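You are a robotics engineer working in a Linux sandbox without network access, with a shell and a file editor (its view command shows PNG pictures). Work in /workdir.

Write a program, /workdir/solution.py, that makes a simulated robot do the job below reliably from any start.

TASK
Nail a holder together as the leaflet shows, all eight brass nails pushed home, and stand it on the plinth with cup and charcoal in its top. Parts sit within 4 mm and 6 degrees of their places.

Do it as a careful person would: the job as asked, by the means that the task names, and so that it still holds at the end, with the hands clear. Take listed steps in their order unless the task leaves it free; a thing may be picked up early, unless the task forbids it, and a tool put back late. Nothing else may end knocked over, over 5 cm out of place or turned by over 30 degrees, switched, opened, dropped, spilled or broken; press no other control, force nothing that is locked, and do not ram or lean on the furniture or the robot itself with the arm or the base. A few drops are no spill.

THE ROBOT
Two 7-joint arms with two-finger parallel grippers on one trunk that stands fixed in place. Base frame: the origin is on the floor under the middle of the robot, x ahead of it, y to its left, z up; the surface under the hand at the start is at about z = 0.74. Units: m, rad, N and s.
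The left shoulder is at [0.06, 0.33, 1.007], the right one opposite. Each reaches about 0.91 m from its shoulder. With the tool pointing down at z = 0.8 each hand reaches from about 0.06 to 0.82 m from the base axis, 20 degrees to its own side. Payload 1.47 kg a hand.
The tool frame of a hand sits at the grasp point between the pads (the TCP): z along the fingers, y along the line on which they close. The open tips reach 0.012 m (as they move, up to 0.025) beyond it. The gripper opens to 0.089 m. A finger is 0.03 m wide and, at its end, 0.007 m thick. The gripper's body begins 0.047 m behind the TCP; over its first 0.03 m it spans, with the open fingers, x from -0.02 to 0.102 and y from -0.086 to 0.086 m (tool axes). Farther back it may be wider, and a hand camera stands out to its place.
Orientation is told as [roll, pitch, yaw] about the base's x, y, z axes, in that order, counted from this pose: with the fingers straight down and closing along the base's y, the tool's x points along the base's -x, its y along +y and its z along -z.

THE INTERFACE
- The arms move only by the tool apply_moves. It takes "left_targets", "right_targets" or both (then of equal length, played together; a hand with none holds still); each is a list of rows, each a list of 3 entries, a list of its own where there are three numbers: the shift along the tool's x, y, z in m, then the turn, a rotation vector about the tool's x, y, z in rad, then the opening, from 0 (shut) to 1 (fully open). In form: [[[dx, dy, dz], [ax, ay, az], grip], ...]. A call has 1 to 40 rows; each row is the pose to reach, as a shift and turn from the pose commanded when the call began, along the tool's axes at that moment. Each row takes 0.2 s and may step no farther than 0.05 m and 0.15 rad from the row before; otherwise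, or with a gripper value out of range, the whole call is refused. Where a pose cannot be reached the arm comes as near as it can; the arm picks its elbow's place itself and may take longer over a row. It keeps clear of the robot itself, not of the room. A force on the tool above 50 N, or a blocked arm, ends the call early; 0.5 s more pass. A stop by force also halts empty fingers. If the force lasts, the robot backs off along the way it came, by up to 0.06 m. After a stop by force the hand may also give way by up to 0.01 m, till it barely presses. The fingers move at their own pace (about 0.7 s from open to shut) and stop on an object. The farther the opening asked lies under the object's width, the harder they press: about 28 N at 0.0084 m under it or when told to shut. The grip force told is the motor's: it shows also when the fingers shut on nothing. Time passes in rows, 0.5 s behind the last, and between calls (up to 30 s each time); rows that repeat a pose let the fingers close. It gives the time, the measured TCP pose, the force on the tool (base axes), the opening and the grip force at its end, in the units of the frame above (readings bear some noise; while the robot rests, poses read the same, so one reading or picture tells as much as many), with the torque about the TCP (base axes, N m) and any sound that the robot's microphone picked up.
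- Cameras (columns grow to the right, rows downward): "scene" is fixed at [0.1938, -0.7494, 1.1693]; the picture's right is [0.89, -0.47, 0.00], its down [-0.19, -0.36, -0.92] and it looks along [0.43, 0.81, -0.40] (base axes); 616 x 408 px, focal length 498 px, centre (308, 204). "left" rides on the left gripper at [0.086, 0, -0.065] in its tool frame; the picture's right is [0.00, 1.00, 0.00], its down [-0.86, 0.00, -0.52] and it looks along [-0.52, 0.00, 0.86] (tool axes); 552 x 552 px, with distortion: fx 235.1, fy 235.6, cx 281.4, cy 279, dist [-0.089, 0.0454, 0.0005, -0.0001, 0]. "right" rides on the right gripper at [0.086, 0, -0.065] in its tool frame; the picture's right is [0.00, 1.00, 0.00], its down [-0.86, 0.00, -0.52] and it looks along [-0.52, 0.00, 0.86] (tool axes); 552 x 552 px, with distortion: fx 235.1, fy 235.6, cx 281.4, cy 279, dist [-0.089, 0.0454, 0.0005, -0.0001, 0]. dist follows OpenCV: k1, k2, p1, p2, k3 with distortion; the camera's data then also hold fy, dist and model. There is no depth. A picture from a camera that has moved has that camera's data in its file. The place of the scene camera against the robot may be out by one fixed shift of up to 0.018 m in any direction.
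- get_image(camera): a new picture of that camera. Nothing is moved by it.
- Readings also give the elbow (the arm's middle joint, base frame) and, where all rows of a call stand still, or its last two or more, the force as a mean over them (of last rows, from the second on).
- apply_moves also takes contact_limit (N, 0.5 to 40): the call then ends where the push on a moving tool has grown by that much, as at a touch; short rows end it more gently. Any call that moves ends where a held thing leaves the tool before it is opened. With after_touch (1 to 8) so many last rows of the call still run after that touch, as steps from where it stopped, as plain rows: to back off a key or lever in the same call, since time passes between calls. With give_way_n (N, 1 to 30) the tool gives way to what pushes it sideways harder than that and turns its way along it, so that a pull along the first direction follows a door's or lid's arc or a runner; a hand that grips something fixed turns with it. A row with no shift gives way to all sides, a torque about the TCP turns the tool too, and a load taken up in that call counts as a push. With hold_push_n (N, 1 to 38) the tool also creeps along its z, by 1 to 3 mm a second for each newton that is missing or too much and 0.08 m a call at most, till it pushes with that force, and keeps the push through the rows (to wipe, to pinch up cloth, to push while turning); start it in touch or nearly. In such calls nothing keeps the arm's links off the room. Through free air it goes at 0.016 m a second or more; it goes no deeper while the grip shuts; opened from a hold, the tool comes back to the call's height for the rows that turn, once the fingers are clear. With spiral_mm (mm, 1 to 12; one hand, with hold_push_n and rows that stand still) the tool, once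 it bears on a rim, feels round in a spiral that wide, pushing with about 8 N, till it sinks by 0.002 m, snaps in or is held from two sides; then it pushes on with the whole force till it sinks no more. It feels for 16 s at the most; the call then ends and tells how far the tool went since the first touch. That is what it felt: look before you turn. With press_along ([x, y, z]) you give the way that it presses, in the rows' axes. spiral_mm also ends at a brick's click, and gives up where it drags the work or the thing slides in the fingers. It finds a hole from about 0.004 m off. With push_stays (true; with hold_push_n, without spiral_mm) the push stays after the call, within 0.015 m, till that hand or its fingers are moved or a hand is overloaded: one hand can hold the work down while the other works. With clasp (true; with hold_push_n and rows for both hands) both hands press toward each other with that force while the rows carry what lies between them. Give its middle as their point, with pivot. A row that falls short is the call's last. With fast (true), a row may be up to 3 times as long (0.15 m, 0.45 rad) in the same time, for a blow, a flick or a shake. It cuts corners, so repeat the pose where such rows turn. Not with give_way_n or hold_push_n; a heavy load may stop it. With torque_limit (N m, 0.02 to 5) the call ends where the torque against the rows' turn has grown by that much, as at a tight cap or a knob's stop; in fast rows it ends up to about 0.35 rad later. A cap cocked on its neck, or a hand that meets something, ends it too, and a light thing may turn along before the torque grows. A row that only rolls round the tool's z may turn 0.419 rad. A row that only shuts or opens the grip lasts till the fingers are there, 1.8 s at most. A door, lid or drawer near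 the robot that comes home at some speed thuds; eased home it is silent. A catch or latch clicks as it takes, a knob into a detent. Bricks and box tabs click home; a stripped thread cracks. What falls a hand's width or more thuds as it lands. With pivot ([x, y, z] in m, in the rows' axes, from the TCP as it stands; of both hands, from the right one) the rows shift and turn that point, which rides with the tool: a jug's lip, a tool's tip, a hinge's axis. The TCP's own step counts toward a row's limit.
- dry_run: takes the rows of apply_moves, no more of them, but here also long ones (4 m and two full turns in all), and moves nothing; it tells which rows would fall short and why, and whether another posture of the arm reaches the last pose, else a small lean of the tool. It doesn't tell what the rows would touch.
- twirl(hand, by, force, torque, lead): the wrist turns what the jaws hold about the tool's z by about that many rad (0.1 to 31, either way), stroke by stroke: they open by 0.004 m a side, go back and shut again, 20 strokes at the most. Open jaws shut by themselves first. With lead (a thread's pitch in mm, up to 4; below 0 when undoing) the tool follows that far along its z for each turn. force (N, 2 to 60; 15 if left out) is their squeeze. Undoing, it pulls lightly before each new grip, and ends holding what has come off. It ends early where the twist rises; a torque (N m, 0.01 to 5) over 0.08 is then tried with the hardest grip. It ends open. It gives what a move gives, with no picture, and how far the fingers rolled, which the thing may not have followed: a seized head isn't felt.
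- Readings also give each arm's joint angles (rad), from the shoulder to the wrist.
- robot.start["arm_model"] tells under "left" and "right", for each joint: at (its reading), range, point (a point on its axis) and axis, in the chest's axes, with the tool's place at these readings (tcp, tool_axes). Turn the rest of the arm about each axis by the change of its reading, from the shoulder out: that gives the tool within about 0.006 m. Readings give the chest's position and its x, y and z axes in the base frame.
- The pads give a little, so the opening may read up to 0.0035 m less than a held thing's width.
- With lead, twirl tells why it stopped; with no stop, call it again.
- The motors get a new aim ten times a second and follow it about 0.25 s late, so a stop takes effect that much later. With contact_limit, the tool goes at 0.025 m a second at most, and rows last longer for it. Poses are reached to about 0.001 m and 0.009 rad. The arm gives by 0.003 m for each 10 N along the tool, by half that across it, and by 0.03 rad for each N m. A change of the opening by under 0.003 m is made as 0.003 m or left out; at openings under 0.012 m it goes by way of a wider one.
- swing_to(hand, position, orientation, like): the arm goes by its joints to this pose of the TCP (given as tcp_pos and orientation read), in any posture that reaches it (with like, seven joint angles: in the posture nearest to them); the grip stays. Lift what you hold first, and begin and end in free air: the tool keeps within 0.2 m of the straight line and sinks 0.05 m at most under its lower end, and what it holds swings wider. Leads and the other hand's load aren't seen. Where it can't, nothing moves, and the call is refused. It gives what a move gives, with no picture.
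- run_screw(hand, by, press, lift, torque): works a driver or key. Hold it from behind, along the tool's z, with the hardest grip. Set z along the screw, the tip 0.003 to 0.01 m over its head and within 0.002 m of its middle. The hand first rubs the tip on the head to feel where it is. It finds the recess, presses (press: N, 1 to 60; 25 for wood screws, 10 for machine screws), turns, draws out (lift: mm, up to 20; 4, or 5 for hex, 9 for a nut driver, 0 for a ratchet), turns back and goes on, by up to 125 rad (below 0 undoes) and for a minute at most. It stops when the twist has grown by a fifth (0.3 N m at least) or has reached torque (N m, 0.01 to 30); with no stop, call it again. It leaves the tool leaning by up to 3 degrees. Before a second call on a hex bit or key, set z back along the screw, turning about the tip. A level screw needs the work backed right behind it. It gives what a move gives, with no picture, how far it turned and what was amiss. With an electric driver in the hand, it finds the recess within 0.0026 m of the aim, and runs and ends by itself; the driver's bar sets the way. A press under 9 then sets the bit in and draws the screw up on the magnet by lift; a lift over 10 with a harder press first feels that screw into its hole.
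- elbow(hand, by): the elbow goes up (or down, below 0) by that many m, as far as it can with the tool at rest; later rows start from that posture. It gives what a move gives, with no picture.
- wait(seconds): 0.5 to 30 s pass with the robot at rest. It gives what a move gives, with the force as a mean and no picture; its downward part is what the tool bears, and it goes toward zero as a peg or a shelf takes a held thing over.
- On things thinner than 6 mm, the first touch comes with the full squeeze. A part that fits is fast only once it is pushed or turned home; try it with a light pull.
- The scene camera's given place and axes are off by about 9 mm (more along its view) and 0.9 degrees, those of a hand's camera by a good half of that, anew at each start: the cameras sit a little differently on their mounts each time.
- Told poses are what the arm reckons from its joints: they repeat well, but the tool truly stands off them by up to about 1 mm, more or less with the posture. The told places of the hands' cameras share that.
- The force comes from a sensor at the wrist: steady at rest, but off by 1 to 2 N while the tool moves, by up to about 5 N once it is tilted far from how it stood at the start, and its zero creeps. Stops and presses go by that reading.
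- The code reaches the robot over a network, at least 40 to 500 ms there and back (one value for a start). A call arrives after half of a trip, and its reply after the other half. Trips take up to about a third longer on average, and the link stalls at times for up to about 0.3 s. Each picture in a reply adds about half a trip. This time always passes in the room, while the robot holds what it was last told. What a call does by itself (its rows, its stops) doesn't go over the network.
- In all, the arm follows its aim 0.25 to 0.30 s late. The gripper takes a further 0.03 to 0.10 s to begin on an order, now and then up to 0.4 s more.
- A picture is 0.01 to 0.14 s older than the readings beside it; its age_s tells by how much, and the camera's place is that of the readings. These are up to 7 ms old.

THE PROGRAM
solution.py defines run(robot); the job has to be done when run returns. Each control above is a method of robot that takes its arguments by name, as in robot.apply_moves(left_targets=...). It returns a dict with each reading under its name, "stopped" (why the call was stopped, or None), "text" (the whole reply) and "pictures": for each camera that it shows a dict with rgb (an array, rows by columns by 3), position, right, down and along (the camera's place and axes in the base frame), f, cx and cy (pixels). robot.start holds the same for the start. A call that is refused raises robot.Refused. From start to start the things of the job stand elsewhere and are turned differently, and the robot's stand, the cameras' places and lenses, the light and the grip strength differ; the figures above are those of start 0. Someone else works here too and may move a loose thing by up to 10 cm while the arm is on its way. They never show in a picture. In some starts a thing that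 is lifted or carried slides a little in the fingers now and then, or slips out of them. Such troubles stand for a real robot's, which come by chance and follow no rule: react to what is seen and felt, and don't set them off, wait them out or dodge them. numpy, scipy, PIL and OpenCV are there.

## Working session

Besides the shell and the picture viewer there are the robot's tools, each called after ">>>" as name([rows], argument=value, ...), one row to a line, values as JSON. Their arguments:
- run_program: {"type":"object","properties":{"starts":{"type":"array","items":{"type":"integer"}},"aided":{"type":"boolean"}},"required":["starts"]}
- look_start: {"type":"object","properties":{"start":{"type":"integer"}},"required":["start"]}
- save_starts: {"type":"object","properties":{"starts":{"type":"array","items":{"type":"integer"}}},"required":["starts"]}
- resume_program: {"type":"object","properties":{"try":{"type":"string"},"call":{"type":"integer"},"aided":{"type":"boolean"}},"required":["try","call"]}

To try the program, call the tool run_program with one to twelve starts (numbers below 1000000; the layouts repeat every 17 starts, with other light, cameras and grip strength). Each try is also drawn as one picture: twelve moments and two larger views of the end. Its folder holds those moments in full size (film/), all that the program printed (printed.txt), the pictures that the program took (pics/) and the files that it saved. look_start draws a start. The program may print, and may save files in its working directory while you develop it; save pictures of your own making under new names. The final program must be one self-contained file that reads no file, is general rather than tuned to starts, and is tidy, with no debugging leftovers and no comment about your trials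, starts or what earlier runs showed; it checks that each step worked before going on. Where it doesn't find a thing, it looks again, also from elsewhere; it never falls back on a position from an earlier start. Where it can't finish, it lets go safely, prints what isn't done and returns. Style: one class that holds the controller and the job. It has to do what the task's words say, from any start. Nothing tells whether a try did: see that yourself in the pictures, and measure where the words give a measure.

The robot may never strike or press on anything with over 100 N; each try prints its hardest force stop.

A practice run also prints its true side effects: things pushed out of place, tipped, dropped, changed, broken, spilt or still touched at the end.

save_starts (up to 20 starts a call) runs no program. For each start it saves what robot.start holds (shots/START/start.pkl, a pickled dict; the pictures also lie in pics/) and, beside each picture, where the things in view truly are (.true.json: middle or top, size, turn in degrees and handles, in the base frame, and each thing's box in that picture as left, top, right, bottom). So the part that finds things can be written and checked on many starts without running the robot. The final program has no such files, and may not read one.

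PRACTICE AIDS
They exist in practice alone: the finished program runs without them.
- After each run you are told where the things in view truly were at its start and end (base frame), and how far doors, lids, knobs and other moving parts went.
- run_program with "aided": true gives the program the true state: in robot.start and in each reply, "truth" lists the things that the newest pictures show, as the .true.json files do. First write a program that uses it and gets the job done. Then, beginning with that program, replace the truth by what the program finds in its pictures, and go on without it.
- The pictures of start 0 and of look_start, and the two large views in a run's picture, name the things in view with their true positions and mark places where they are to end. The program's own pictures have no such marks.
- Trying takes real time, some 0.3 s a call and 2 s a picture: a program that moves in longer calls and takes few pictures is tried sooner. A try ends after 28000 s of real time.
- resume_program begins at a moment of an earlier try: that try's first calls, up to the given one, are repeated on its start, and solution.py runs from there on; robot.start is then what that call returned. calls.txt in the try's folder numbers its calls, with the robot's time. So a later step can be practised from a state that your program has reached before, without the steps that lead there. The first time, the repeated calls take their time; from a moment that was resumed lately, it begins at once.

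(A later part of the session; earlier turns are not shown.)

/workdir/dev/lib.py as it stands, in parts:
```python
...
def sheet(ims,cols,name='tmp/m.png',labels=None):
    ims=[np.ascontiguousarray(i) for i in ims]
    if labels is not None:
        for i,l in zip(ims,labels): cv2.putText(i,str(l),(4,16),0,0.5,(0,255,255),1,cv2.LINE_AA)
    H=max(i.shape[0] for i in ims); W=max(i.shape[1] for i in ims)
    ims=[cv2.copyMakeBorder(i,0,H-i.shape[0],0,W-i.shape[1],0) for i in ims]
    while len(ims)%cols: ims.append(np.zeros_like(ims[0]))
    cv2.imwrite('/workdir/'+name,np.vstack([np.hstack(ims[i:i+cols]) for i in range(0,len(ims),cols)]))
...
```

```bash
cd /workdir; for r in 049_start286; do echo; echo == $r; awk '{d=$2-p; p=$2; c=substr($4,1,1); printf "%s%.1f ", (c=="g"?"\n"$1"@"int($2)" G":c), d}' runs/$r/calls.txt | awk 'NF>24 || /w/' | tr -d a | cut -c1-200; done; sed -n 128,138p runs/038_start228/calls.txt | tr '\n' ' '; echo; sed -n 243,252p runs/041_start238/calls.txt| tr '\n' ' '; echo; grep -E "^#(12[5-9]|13[0-2]) " runs/038_start228/log.txt | cut -c1-260; grep -E "^#(24[0-6]) " runs/041_start238/log.txt | cut -c1-260
```

```text
== 049_start286
113@253 G0.3 1.5 3.1 1.1 2.0 1.5 1.4 1.5 1.4 1.5 1.8 1.5 1.5 1.5 1.4 1.9 1.2 1.3 1.1 1.3 5.7 1.5 1.4 1.5 1.4 1.5 1.4 1.5 2.8 1.3 5.4 s2.1 
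169@359 G0.3 1.6 3.1 1.2 2.1 1.5 1.4 1.5 1.5 1.8 1.5 1.5 1.4 1.7 1.2 1.5 1.1 1.2 5.5 1.5 1.4 1.5 1.4 1.5 1.4 1.5 2.9 1.2 4.0 s2.8 
224@464 G0.3 1.5 3.1 1.1 2.2 1.4 1.6 1.4 1.5 1.7 1.9 1.5 1.5 1.5 1.5 1.8 1.3 1.3 1.1 1.2 5.7 1.5 1.4 1.5 1.5 1.4 1.5 1.5 2.8 1.3 4.0 s4.4 
284@581 G0.3 1.6 3.0 1.9 1.9 1.5 1.5 1.4 1.5 2.2 1.6 1.4 1.5 1.4 1.5 1.5 1.2 1.1 1.3 5.9 1.4 1.5 1.5 1.4 1.5 1.4 1.5 2.9 1.2 3.0 s1.7 1.1 
430@892 G0.4 1.5 3.1 1.0 3.1 1.5 1.5 1.4 1.8 1.5 1.4 1.5 1.4 1.5 1.2 1.2 1.3 5.7 1.5 1.4 1.5 1.4 1.5 1.5 1.5 2.8 1.4 6.0 s2.9 s2.4 1.3 
476@980 G0.3 1.7 3.0 1.3 1.5 1.9 s2.6 s2.2 s1.8 s3.0 w1.9 s2.0 1.7 s5.0 
606@1271 G0.4 1.5 3.1 1.1 3.1 1.5 1.5 1.5 1.6 1.8 1.5 1.4 1.5 1.7 1.2 1.3 1.3 1.2 5.9 1.4 1.5 1.4 1.5 1.5 1.4 1.5 2.8 1.3 4.1 s2.5 s2.6 s1.9 1.3 
663@1380 G0.3 1.6 3.0 1.1 2.3 1.4 1.5 1.5 1.4 1.8 1.8 1.4 1.5 1.4 1.5 1.5 2.2 1.3 1.2 1.1 1.3 4.9 1.5 1.5 1.4 1.4 1.5 1.5 1.4 1.6 3.1 1.3 31.6 s2.2 s3.4 1.2 
808@1710 G0.4 2.3 3.0 1.1 2.1 1.4 1.5 1.5 1.4 1.7 1.8 1.5 1.4 1.5 1.5 1.4 1.5 2.7 1.3 1.2 1.3 1.2 5.2 1.5 1.5 1.4 1.5 1.4 1.5 1.5 1.4 1.5 3.3 1.2 1.7 s3.2 
128 266.3 s apply_moves 129 267.6 s apply_moves 130 273.7 s apply_moves 131 275.1 s apply_moves 132 276.6 s apply_moves 133 278.1 s apply_moves 134 279.5 s apply_moves 135 281.1 s apply_moves 136 283.0 s apply_moves 137 284.2 s apply_moves 138 291.0 s apply_moves 
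243 450.5 s apply_moves 244 451.8 s apply_moves 245 453.1 s apply_moves 246 454.5 s apply_moves 247 455.8 s apply_moves 248 457.1 s apply_moves 249 458.4 s apply_moves 250 460.0 s apply_moves 251 461.2 s apply_moves 252 469.6 s apply_moves 
#125 263s   . move l <[432.1 61 859.4] [0.5 -3.7 0.2]> e [0.1 0.3 0.1] F [0.8 -0.1 0.1] w 9 24.1
#125 263s pushed to [0.3466 0.1566 15.8671] [0.8 -0.1 0.1]
#126 264s   . move l <[431.9 61 859.6] [0.5 -3.7 0.2]> e [-0.1 0.3 0.3] F [0.2 0.1 0.4] w 15.7 0.1
#127 265s   . move l <[430.8 60.8 883.6] [0.5 -3.7 0.1]> e [0.3 0.1 0.4] F [0.5 0 -0.5] w 15.7 0
#128 266s   . move l <[430.1 60.7 882.1] [-0.2 -3.5 0.2]> e [-0.1 -0 0] F [0.3 -0.2 -0.5] w 15.7 0.1
#129 268s   . move l <[430.2 60.9 882.1] [-0.2 -3.5 0.2]> e [0 0.2 0] F [0.5 -0.1 -0.4] w 0 18.7
#130 274s   . move l <[431 60.6 864.5] [-0.2 -3.5 0.2]> e [-0.6 -0.1 5.4] F [0.6 0.2 0.2] w 0 19.6 stopped in row 26 (left hand): CONTACT
#130 274s    press 5.392 [0.2632 0.0864 0.0161] 0.593 [-0.1365 -0.2995]
#131 275s   . move l <[431.4 60.2 864.4] [-0.3 -3.6 0.2]> e [-0.3 -0.6 2.9] F [-1.7 0.9 5.4] w 0 18.6
#131 275s    press 5.2672 [-0.1291 0.4863 -0.0084] 5.9252 [1.8355 -0.9949]
#132 277s   . move l <[431.8 60.2 863.2] [-0.4 -3.6 0.1]> e [0 -1.1 4.7] F [-3.5 0.9 8.7] w 0 18
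#132 277s    press 4.0449 [-0.4539 0.4852 -0.0284] 9.3297 [3.4261 -0.9919]
#240 443s   . move l <[630.4 154.1 889.2] [0.4 -3.4 0.1]> e [0.5 0.8 0] F [0.1 -0.6 0.2] w 15.5 0
#241 444s   . move l <[628.9 153.9 887.9] [-0.1 -3.1 0.2]> e [-0.1 0.9 -0.1] F [0.3 -0.1 -0.2] w 15.5 0
#242 445s   . move l <[628.9 153.8 887.8] [-0.1 -3.1 0.2]> e [-0.1 0.8 -0.2] F [0.2 -0.1 -0.2] w 0 22.1
#243 450s   . move l <[630.2 153.7 871.8] [-0.1 -3.1 0.2]> e [-0.2 0.7 6.8] F [-0.2 -0.8 0.7] w 0 22.1 stopped in row 24 (left hand): CONTACT
#243 450s    press 6.7486 [-0.2502 -0.7108 -0.0143] 0.9216 [0.3451 0.7008]
#244 452s   . move l <[630.5 152.8 871.6] [-0.1 -3.3 0.2]> e [0.6 0.5 2.8] F [-1.8 0.2 5.3] w 0 21.9
#244 452s    press 6.5303 [-0.5372 0.189 -0.0322] 5.6096 [1.6659 -0.2948]
#245 453s   . move l <[630.3 152.9 871.2] [-0.1 -3.6 0.2]> e [0.8 0.4 5.5] F [-1.6 0 8.2] w 0 22.1 heard: snap
#245 453s    press 6.143 [-0.3141 0.0887 -0.0188] 8.4924 [1.2941 -0.0922]
#246 454s   . move l <[630.5 152.6 869.5] [-0.1 -3.6 0.2]> e [1.1 0.1 6.8] F [-2.4 0.5 9.9] w 0 21.9
#246 454s    press 4.4338 [-0.4123 0.3871 -0.025] 10.2375 [1.9902 -0.5906]
```

```bash
cd /workdir; cmp solution.py tmp/final_049.py && cat > solution.py <<'EOF'
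import re
def run(robot):
    print(robot.start.get("stopped"), "|", re.findall(r"stops so far[^\n]*", robot.start["text"]), re.findall(r"stops so far[^\n]*", robot.wait(seconds=0.5)["text"]))
EOF
```

```text
(no output)
```

>>> resume_program(try="049_start271", call=175)

```text
start 271: the program ran to its end; ended at 419 s after 1 calls; force stops 1, the hardest at 69 N; side effects: none; picture: runs/050_start271/film.png
truly, at the start (base frame, m): small plinth middle [0.571, -0.371, 0.76], turned 79.0 degrees; drilled side panel middle [0.51, 0.314, 0.78], turned -79.0 degrees; drilled side panel middle [0.463, 0.305, 0.78], turned -79.0 degrees; drilled keyhole panel middle [0.709, 0.321, 0.764], turned -180.0 degrees; drilled keyhole panel middle [0.708, 0.446, 0.764], turned -180.0 degrees; tin cup middle [0.757, -0.342, 0.76], turned -25.0 degrees; charcoal tablet middle [0.465, -0.074, 0.748], turned -33.0 degrees; brass dome nail middle [0.48, 0.189, 0.744], turned -100.0 degrees; brass dome nail middle [0.474, 0.013, 0.744], turned 59.0 degrees; brass dome nail middle [0.426, -0.125, 0.744], turned 163.0 degrees; brass dome nail middle [0.433, -0.274, 0.744], turned -73.0 degrees; nail block middle [0.512, -0.22, 0.746], turned -90.0 degrees; slotted block middle [0.487, 0.31, 0.754], turned -79.0 degrees
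truly, at the end (base frame, m): small plinth middle [0.571, -0.371, 0.76], turned 79.0 degrees; drilled side panel middle [0.633, 0.182, 0.802], turned -175.0 degrees; drilled side panel middle [0.633, 0.107, 0.802], turned 175.0 degrees; drilled keyhole panel middle [0.709, 0.321, 0.764], turned -180.0 degrees; drilled keyhole panel middle [0.634, 0.144, 0.834], turned -180.0 degrees; tin cup middle [0.757, -0.342, 0.76], turned -25.0 degrees; charcoal tablet middle [0.465, -0.074, 0.748], turned -33.0 degrees; brass dome nail middle [0.645, -0.155, 0.744], turned -40.0 degrees; brass dome nail middle [0.6, -0.28, 0.744], turned 175.0 degrees; brass dome nail middle [0.474, 0.013, 0.744], turned 59.0 degrees; brass dome nail middle [0.638, -0.193, 0.744], turned -14.0 degrees; brass dome nail middle [0.426, -0.125, 0.744], turned 163.0 degrees; brass dome nail middle [0.433, -0.274, 0.744], turned -73.0 degrees; nail block middle [0.512, -0.22, 0.746], turned -90.0 degrees; slotted block middle [0.486, 0.309, 0.754], turned -79.0 degrees; leaflet middle [0.837, 0.045, 0.873], turned -91.0 degrees
None | ['stops so far: 1, the hardest at 69 N'] ['stops so far: 1, the hardest at 69 N']
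```

```bash
cd /workdir; cat > solution.py <<'EOF'
import re
def run(robot):
    s=robot.start
    print(s.get("stopped"), "|", re.findall(r"stops so far[^\n]*", s["text"]), {k:v for k,v in s.items() if k.startswith('right_') and 'joint' not in k and 'elbow' not in k})
EOF
ls runs/049_start271/pics/*.png | sed -n 20,26p; sed -n 80,92p runs/049_start271/calls.txt | tr '\n' ' '
```

```text
runs/049_start271/pics/057_left.png
runs/049_start271/pics/070_left.png
runs/049_start271/pics/078_left.png
runs/049_start271/pics/082_left.png
runs/049_start271/pics/092_left.png
runs/049_start271/pics/099_left.png
runs/049_start271/pics/104_right.png
80 164.0 s get_image 81 195.7 s swing_to 82 198.1 s swing_to 83 199.0 s apply_moves 84 199.1 s get_image 85 201.7 s apply_moves 86 205.6 s apply_moves 87 206.9 s apply_moves 88 208.2 s apply_moves 89 211.4 s apply_moves 90 213.7 s swing_to 91 215.9 s swing_to 92 217.3 s apply_moves 
```

>>> resume_program(try="049_start271", call=87)

```text
start 271: the program ran to its end; ended at 207 s after 0 calls; force stops 0; side effects: none; picture: runs/051_start271/film.png
truly, at the start (base frame, m): small plinth middle [0.571, -0.371, 0.76], turned 79.0 degrees; drilled side panel middle [0.51, 0.314, 0.78], turned -79.0 degrees; drilled side panel middle [0.463, 0.305, 0.78], turned -79.0 degrees; drilled keyhole panel middle [0.709, 0.321, 0.764], turned -180.0 degrees; drilled keyhole panel middle [0.708, 0.446, 0.764], turned -180.0 degrees; tin cup middle [0.757, -0.342, 0.76], turned -25.0 degrees; charcoal tablet middle [0.465, -0.074, 0.748], turned -33.0 degrees; brass dome nail middle [0.48, 0.189, 0.744], turned -100.0 degrees; brass dome nail middle [0.474, 0.013, 0.744], turned 59.0 degrees; brass dome nail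 middle [0.426, -0.125, 0.744], turned 163.0 degrees; brass dome nail middle [0.433, -0.274, 0.744], turned -73.0 degrees; nail block middle [0.512, -0.22, 0.746], turned -90.0 degrees; slotted block middle [0.487, 0.31, 0.754], turned -79.0 degrees
truly, at the end (base frame, m): small plinth middle [0.571, -0.371, 0.76], turned 79.0 degrees; drilled side panel middle [0.633, 0.182, 0.802], turned -175.0 degrees; drilled side panel middle [0.633, 0.107, 0.802], turned 175.0 degrees; drilled keyhole panel middle [0.709, 0.321, 0.764], turned -180.0 degrees; drilled keyhole panel middle [0.634, 0.144, 0.834], turned -180.0 degrees; tin cup middle [0.757, -0.342, 0.76], turned -25.0 degrees; charcoal tablet middle [0.465, -0.074, 0.748], turned -33.0 degrees; brass dome nail middle [0.426, -0.125, 0.744], turned 163.0 degrees; brass dome nail middle [0.628, -0.091, 0.743], turned 160.0 degrees; brass dome nail middle [0.433, -0.274, 0.744], turned -73.0 degrees; nail block middle [0.512, -0.22, 0.746], turned -90.0 degrees; leaflet middle [0.837, 0.045, 0.873], turned -91.0 degrees; slotted block middle [0.486, 0.309, 0.754], turned -79.0 degrees; panel rest middle [0.709, 0.381, 0.75], turned -90.0 degrees
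None | [] {'right_tcp_pos': [0.642, -0.1034, 0.7647], 'right_orientation': [0.0, -0.013, -1.445], 'right_force': [0.0, -0.1, 0.4], 'right_mean force': [0.01, -0.07, 1.12], 'right_torque': [0.01, 0.0, -0.01], 'right_width': 0.0, 'right_finger_force': 19.9}
```

>>> resume_program(try="049_start271", call=125)

```text
start 271: the program ran to its end; ended at 294 s after 0 calls; force stops 0; side effects: hj nail6 is still touched; picture: runs/052_start271/film.png
truly, at the start (base frame, m): small plinth middle [0.571, -0.371, 0.76], turned 79.0 degrees; drilled side panel middle [0.51, 0.314, 0.78], turned -79.0 degrees; drilled side panel middle [0.463, 0.305, 0.78], turned -79.0 degrees; drilled keyhole panel middle [0.709, 0.321, 0.764], turned -180.0 degrees; drilled keyhole panel middle [0.708, 0.446, 0.764], turned -180.0 degrees; tin cup middle [0.757, -0.342, 0.76], turned -25.0 degrees; charcoal tablet middle [0.465, -0.074, 0.748], turned -33.0 degrees; brass dome nail middle [0.48, 0.189, 0.744], turned -100.0 degrees; brass dome nail middle [0.474, 0.013, 0.744], turned 59.0 degrees; brass dome nail middle [0.426, -0.125, 0.744], turned 163.0 degrees; brass dome nail middle [0.433, -0.274, 0.744], turned -73.0 degrees; nail block middle [0.512, -0.22, 0.746], turned -90.0 degrees; slotted block middle [0.487, 0.31, 0.754], turned -79.0 degrees
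truly, at the end (base frame, m): small plinth middle [0.571, -0.371, 0.76], turned 79.0 degrees; drilled side panel middle [0.633, 0.182, 0.802], turned -175.0 degrees; drilled side panel middle [0.633, 0.107, 0.802], turned 175.0 degrees; drilled keyhole panel middle [0.709, 0.321, 0.764], turned -180.0 degrees; drilled keyhole panel middle [0.634, 0.144, 0.834], turned -180.0 degrees; charcoal tablet middle [0.465, -0.074, 0.748], turned -33.0 degrees; brass dome nail middle [0.48, 0.189, 0.744], turned -100.0 degrees; brass dome nail middle [0.6, -0.28, 0.744], turned 175.0 degrees; brass dome nail middle [0.474, 0.013, 0.744], turned 59.0 degrees; brass dome nail middle [0.638, -0.193, 0.744], turned -14.0 degrees; brass dome nail middle [0.426, -0.125, 0.744], turned 163.0 degrees; brass dome nail middle [0.623, -0.089, 0.743], turned 114.0 degrees; brass dome nail middle [0.433, -0.274, 0.744], turned -73.0 degrees; nail block middle [0.512, -0.22, 0.746], turned -90.0 degrees; leaflet middle [0.837, 0.045, 0.873], turned -91.0 degrees; slotted block middle [0.486, 0.309, 0.754], turned -79.0 degrees
None | [] {'right_tcp_pos': [0.6285, -0.0957, 0.7685], 'right_orientation': [0.005, 0.0, -1.567], 'right_force': [-0.2, -0.1, 7.5], 'right_mean force': [-0.82, -0.09, 5.44], 'right_torque': [0.07, 0.06, 0.0], 'right_width': 0.0081, 'right_finger_force': 28.2}
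```

>>> resume_program(try="049_start271", call=163)

```text
start 271: the program ran to its end; ended at 391 s after 0 calls; force stops 1, the hardest at 69 N; side effects: hj nail6 is still touched; picture: runs/053_start271/film.png
truly, at the start (base frame, m): small plinth middle [0.571, -0.371, 0.76], turned 79.0 degrees; drilled side panel middle [0.51, 0.314, 0.78], turned -79.0 degrees; drilled side panel middle [0.463, 0.305, 0.78], turned -79.0 degrees; drilled keyhole panel middle [0.709, 0.321, 0.764], turned -180.0 degrees; drilled keyhole panel middle [0.708, 0.446, 0.764], turned -180.0 degrees; tin cup middle [0.757, -0.342, 0.76], turned -25.0 degrees; charcoal tablet middle [0.465, -0.074, 0.748], turned -33.0 degrees; brass dome nail middle [0.48, 0.189, 0.744], turned -100.0 degrees; brass dome nail middle [0.474, 0.013, 0.744], turned 59.0 degrees; brass dome nail middle [0.426, -0.125, 0.744], turned 163.0 degrees; brass dome nail middle [0.433, -0.274, 0.744], turned -73.0 degrees; nail block middle [0.512, -0.22, 0.746], turned -90.0 degrees; slotted block middle [0.487, 0.31, 0.754], turned -79.0 degrees
truly, at the end (base frame, m): drilled side panel middle [0.633, 0.182, 0.802], turned -175.0 degrees; drilled side panel middle [0.633, 0.107, 0.802], turned 175.0 degrees; drilled keyhole panel middle [0.709, 0.321, 0.764], turned -180.0 degrees; drilled keyhole panel middle [0.634, 0.144, 0.834], turned -180.0 degrees; charcoal tablet middle [0.465, -0.074, 0.748], turned -33.0 degrees; brass dome nail middle [0.48, 0.189, 0.744], turned -100.0 degrees; brass dome nail middle [0.645, -0.155, 0.744], turned -40.0 degrees; brass dome nail middle [0.474, 0.013, 0.744], turned 59.0 degrees; brass dome nail middle [0.638, -0.193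, 0.744], turned -14.0 degrees; brass dome nail middle [0.426, -0.125, 0.744], turned 163.0 degrees; brass dome nail middle [0.611, -0.085, 0.779], turned 77.0 degrees; nail block middle [0.512, -0.22, 0.746], turned -90.0 degrees; slotted block middle [0.486, 0.309, 0.754], turned -79.0 degrees; leaflet middle [0.837, 0.045, 0.873], turned -91.0 degrees; panel rest middle [0.709, 0.381, 0.75], turned -90.0 degrees
None | ['stops so far: 1, the hardest at 69 N'] {'right_tcp_pos': [0.6186, -0.0969, 0.8051], 'right_orientation': [0.0, -0.003, 1.574], 'right_force': [-0.3, -0.3, 0.4], 'right_torque': [0.02, -0.03, 0.0], 'right_width': 0.0049, 'right_finger_force': 26.1}
```

>>> resume_program(try="049_start271", call=162)

```text
start 271: the program ran to its end; ended at 389 s after 0 calls; force stops 1, the hardest at 69 N; side effects: hj nail6 is still touched; picture: runs/054_start271/film.png
truly, at the start (base frame, m): small plinth middle [0.571, -0.371, 0.76], turned 79.0 degrees; drilled side panel middle [0.51, 0.314, 0.78], turned -79.0 degrees; drilled side panel middle [0.463, 0.305, 0.78], turned -79.0 degrees; drilled keyhole panel middle [0.709, 0.321, 0.764], turned -180.0 degrees; drilled keyhole panel middle [0.708, 0.446, 0.764], turned -180.0 degrees; tin cup middle [0.757, -0.342, 0.76], turned -25.0 degrees; charcoal tablet middle [0.465, -0.074, 0.748], turned -33.0 degrees; brass dome nail middle [0.48, 0.189, 0.744], turned -100.0 degrees; brass dome nail middle [0.474, 0.013, 0.744], turned 59.0 degrees; brass dome nail middle [0.426, -0.125, 0.744], turned 163.0 degrees; brass dome nail middle [0.433, -0.274, 0.744], turned -73.0 degrees; nail block middle [0.512, -0.22, 0.746], turned -90.0 degrees; slotted block middle [0.487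, 0.31, 0.754], turned -79.0 degrees
truly, at the end (base frame, m): drilled side panel middle [0.633, 0.182, 0.802], turned -175.0 degrees; drilled side panel middle [0.633, 0.107, 0.802], turned 175.0 degrees; drilled keyhole panel middle [0.709, 0.321, 0.764], turned -180.0 degrees; drilled keyhole panel middle [0.634, 0.144, 0.834], turned -180.0 degrees; charcoal tablet middle [0.465, -0.074, 0.748], turned -33.0 degrees; brass dome nail middle [0.48, 0.189, 0.744], turned -100.0 degrees; brass dome nail middle [0.645, -0.155, 0.744], turned -40.0 degrees; brass dome nail middle [0.474, 0.013, 0.744], turned 59.0 degrees; brass dome nail middle [0.638, -0.193, 0.744], turned -14.0 degrees; brass dome nail middle [0.426, -0.125, 0.744], turned 163.0 degrees; brass dome nail middle [0.613, -0.085, 0.743], turned 77.0 degrees; nail block middle [0.512, -0.22, 0.746], turned -90.0 degrees; slotted block middle [0.486, 0.309, 0.754], turned -79.0 degrees; leaflet middle [0.837, 0.045, 0.873], turned -91.0 degrees; panel rest middle [0.709, 0.381, 0.75], turned -90.0 degrees
None | ['stops so far: 1, the hardest at 69 N'] {'right_tcp_pos': [0.6209, -0.0964, 0.7685], 'right_orientation': [-0.005, -0.009, 1.574], 'right_force': [-0.5, -0.6, 7.6], 'right_mean force': [-0.78, -0.45, 5.43], 'right_torque': [0.05, 0.04, 0.01], 'right_width': 0.0049, 'right_finger_force': 26.5}
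```

>>> resume_program(try="049_start271", call=126)

```text
start 271: the program ran to its end; ended at 295 s after 0 calls; force stops 1, the hardest at 69 N; side effects: none; picture: runs/055_start271/film.png
truly, at the start (base frame, m): small plinth middle [0.571, -0.371, 0.76], turned 79.0 degrees; drilled side panel middle [0.51, 0.314, 0.78], turned -79.0 degrees; drilled side panel middle [0.463, 0.305, 0.78], turned -79.0 degrees; drilled keyhole panel middle [0.709, 0.321, 0.764], turned -180.0 degrees; drilled keyhole panel middle [0.708, 0.446, 0.764], turned -180.0 degrees; tin cup middle [0.757, -0.342, 0.76], turned -25.0 degrees; charcoal tablet middle [0.465, -0.074, 0.748], turned -33.0 degrees; brass dome nail middle [0.48, 0.189, 0.744], turned -100.0 degrees; brass dome nail middle [0.474, 0.013, 0.744], turned 59.0 degrees; brass dome nail middle [0.426, -0.125, 0.744], turned 163.0 degrees; brass dome nail middle [0.433, -0.274, 0.744], turned -73.0 degrees; nail block middle [0.512, -0.22, 0.746], turned -90.0 degrees; slotted block middle [0.487, 0.31, 0.754], turned -79.0 degrees
truly, at the end (base frame, m): small plinth middle [0.571, -0.371, 0.76], turned 79.0 degrees; drilled side panel middle [0.633, 0.182, 0.802], turned -175.0 degrees; drilled side panel middle [0.633, 0.107, 0.802], turned 175.0 degrees; drilled keyhole panel middle [0.709, 0.321, 0.764], turned -180.0 degrees; drilled keyhole panel middle [0.634, 0.144, 0.834], turned -180.0 degrees; charcoal tablet middle [0.465, -0.074, 0.748], turned -33.0 degrees; brass dome nail middle [0.48, 0.189, 0.744], turned -100.0 degrees; brass dome nail middle [0.474, 0.013, 0.744], turned 59.0 degrees; brass dome nail middle [0.638, -0.193, 0.744], turned -14.0 degrees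; brass dome nail middle [0.426, -0.125, 0.744], turned 163.0 degrees; brass dome nail middle [0.612, -0.085, 0.743], turned 77.0 degrees; brass dome nail middle [0.433, -0.274, 0.744], turned -73.0 degrees; nail block middle [0.512, -0.22, 0.746], turned -90.0 degrees; leaflet middle [0.837, 0.045, 0.873], turned -91.0 degrees; slotted block middle [0.486, 0.309, 0.754], turned -79.0 degrees; panel rest middle [0.709, 0.381, 0.75], turned -90.0 degrees
stopped in row 1 (right hand): the force on the tool passed its limit at 69 N (the readings are from after the stop); the commanded pose is now the measured one | ['stops so far: 1, the hardest at 69 N'] {'right_tcp_pos': [0.6277, -0.0958, 0.7719], 'right_orientation': [0.007, 0.002, -1.566], 'right_force': [-0.1, 0.1, 0.4], 'right_torque': [-0.02, -0.01, -0.02], 'right_width': 0.0, 'right_finger_force': 18.4}
```

```bash
cd /workdir; sed -n 121,162p runs/049_start271/calls.txt | awk '{d=$2-p; p=$2; printf "%s:%s%.1f ", $1, substr($4,1,1), d}'; ls runs/049_start271/pics/*.png | sed -n 26,45p | xargs -n1 basename | tr '\n' ' '
```

```text
121:a286.6 122:g0.2 123:a1.7 124:a4.0 125:a1.3 126:a1.1 127:a3.6 128:s2.3 129:s2.3 130:a1.5 131:s2.7 132:g0.2 133:s2.7 134:s2.3 135:g0.1 136:s2.4 137:s1.9 138:g0.2 139:s1.8 140:g0.1 141:s4.1 142:g0.1 143:s4.5 144:a1.3 145:g0.2 146:a1.3 147:s2.0 148:g0.2 149:s2.1 150:a1.1 151:g0.2 152:a1.5 153:s3.9 154:s2.4 155:g0.2 156:s32.8 157:s3.7 158:a0.9 159:g0.1 160:a1.7 161:a3.9 162:a1.3 104_right.png 116_right.png 119_left.png 122_right.png 124_right.png 127_right.png 130_right.png 134_right.png 139_right.png 143_right.png 147_right.png 158_right.png 161_left.png 165_right.png 167_right.png 169_right.png 172_right.png 175_right.png 179_right.png 183_right.png 
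```

```bash
cd /workdir; cp tmp/final_049.py solution.py; for r in 049_start273 049_start279; do echo; echo == $r; awk '{d=$2-p; p=$2; c=substr($4,1,1); printf "%s%.1f ", (c=="g"?"\n"$1"@"int($2)" G":c), d}' runs/$r/calls.txt | tail -n $([ $r = 049_start273 ] && echo 40 || echo 22) | tr -d a | cut -c1-110 | tr '\n' '|'; done; grep -c Setback runs/04[13]_*/printed.txt >/dev/null; cat runs/03[68]_*/printed.txt runs/04[1369]_*/printed.txt | grep Setback | sed -E 's/[0-9]+//; s/left|right/X/; s/fallen //' | sort | uniq -c | sort -rn
```

```text
== 049_start273
670@1243 G0.1 1.4 2.7 1.0 1.1 1.4 6.4 s1.6 s1.4 s3.4 s1.9 |681@1265 G0.1 1.7 |683@1267 G0.0 1.4 2.7 1.1 1.0 1.5 s3.0 s1.2 1.1 |692@1280 G0.0 1.7 5.4 0.8 |696@1288 G0.2 1.2 2.8 0.9 1.8 1.2 1.2 1.3 1.2 1.2 1.5 1.2 1.2 1.3 1.2 1.2 2.0 1.6 1.0 1.1 1.0 5.0 1.2 1.2 1.3 |731@1341 G0.1 s3.6 |733@1344 G0.1 s3.0 |735@1348 G0.1 s2.7 |737@1350 G0.1 s3.4 s1.9 s3.2 |741@1359 G0.2 s3.1 |743@1362 G0.1 s2.8 |745@1365 G0.1 s1.5 |747@1367 G0.1 s1.6 |749@1368 G0.1 15.1 |751@1384 G0.1 s2.6 |753@1386 G0.1 s5.5 1.0 |756@1393 G0.1 1.3 3.0 1.0 4.7 1.4 s3.0 s3.5 0.8 |765@1412 G0.1 6.6 1.8 0.9 1.3 s1.8 s2.2 |772@1427 G0.2 2.2 s3.2 |775@1432 G0.1 s14.9 s3.2 s1.8 0.8 |780@1453 G0.1 7.5 1.9 1.0 1.3 s1.3 s1.7 s2.8 |788@1470 G0.1 s5.6 1.0 |791@1477 G0.1 |792@1491 G13.7 7.6 1.1 s3.2 s3.0 1.6 |798@1507 G0.1 1.7 |800@1509 G0.1 10.9 4.1 1.1 1.0 1.4 1.6 s4.7 s1.9 s1.2 s3.6 |811@1541 G0.1 s3.1 |813@1544 G0.1 s3.5 s3.3 s2.5 s1.0 1.0 |819@1555 G0.1 5.7 3.9 0.9 1.0 3.5 1.4 |826@1572 G0.1 s3.5 s3.7 |829@1579 G0.2 1.2 3.0 1.0 2.5 s2.2 s1.3 0.9 |837@1592 G0.1 4.5 4.5 0.8 1.0 2.7 |843@1605 G0.1 s5.0 s1.7 |846@1612 G0.1 1.0 3.0 1.0 2.3 s3.0 s1.4 1.8 |854@1626 G0.1 3.0 1.2 1.2 s2.3 s2.5 1.6 s2.6 1.1 |863@1641 G0.0 1.5 s2.3 s2.8 1.1 |868@1649 G0.0 1.5 s1.7 s2.1 1.0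 |873@1655 G0.1 1.1 s1.8 |876@1658 G0.1 s2.0 1.0 |879@1661 G0.1 13.7 s1.6 1.7 1.0 |
== 049_start279
715@1447 G0.2 7.9 s2.5 s2.1 s1.6 |720@1461 G0.3 1.7 s5.0 1.0 |724@1469 G0.2 |725@1479 G10.1 5.9 s2.2 s1.7 s4.2 s3.6 s2.7 s2.1 |733@1502 G0.2 1.9 |735@1504 G0.2 10.4 4.3 1.2 1.2 1.6 s2.3 s2.6 s1.9 1.0 |745@1531 G0.2 7.3 s3.6 s1.9 |749@1544 G0.3 s4.5 s3.3 1.0 |753@1553 G0.2 |754@1562 G9.3 6.4 2.8 s2.9 s4.7 s1.7 s2.1 s3.5 |762@1587 G0.3 1.9 |764@1589 G0.3 8.7 4.3 1.6 1.1 1.6 2.8 s2.1 s2.3 s2.2 |774@1616 G0.2 1.7 |776@1618 G0.3 s3.2 s3.2 1.0 |780@1625 G0.2 5.7 4.1 0.9 1.2 3.6 1.6 |787@1643 G0.3 s3.3 s2.0 |790@1648 G0.2 1.4 3.6 1.3 2.4 s2.3 s2.0 1.0 |798@1662 G0.2 4.2 4.7 1.0 1.2 2.8 |804@1677 G0.3 s6.4 s2.2 |807@1685 G0.2 1.7 3.2 1.2 2.5 s2.5 s1.6 1.2 |815@1700 G0.2 2.0 4.3 1.0 1.5 3.4 1.4 |822@1713 G0.2 s2.7 1.9 1.5 |     15 Setback: the nail  slipped out of the X hand.
      9 Setback: the nail  isn't where it was.
      9 Setback: the X hand missed the nail .
      5 Setback: the nail  isn't to be seen in the X hand.
      5 Setback: the holder doesn't come to rest where it should.
      4 Setback: the plinth isn't where it was.
      3 Setback: the side panel  doesn't come to rest where it should.
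      3 Setback: the X hand met something.
      3 Setback: the X arm finds no free way.
      2 Setback: the nail  lies otherwise than it seemed.
      2 Setback: the keyhole panel  slipped out of the X hand.
      2 Setback: the holder has turned so that the hand has no room.
      2 Setback: the cup isn't where it was.
      1 Setback: the trough slipped out of the X hand.
      1 Setback: the side panel  slipped out of the X hand.
      1 Setback: the charcoal slipped out of the X hand.
      1 Setback: the X arm was stopped on its way.
      1 Setback: a nail leans too much in the fingers.
```

```bash
cd /workdir; cat > /tmp/v.py <<'EOF'
exec(open('dev/lib.py').read())
def pics(run):
    F=sorted(glob.glob(run+'/pics/*.png'),key=lambda f:int(os.path.basename(f).split('_')[0]))
    G=[int(l.split()[0]) for l in open(run+'/calls.txt') if 'get_image' in l]
    return dict(zip(G[::-1],F[::-1]))
ims=[];lab=[]
for s,cs in ((273,(756,765,780,788,791,819)),(279,(715,720,724,745,753,780))):
    P=pics('runs/049_start%d'%s)
    for c in cs:
        im=cv2.imread(P[c]); ims.append(cv2.resize(im[60:500,60:500],(400,400),interpolation=cv2.INTER_AREA)); lab.append('%d #%d %s'%(s,c,os.path.basename(P[c])))
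sheet(ims,4,labels=lab)
EOF
python3 /tmp/v.py
```

```text
(no output)
```

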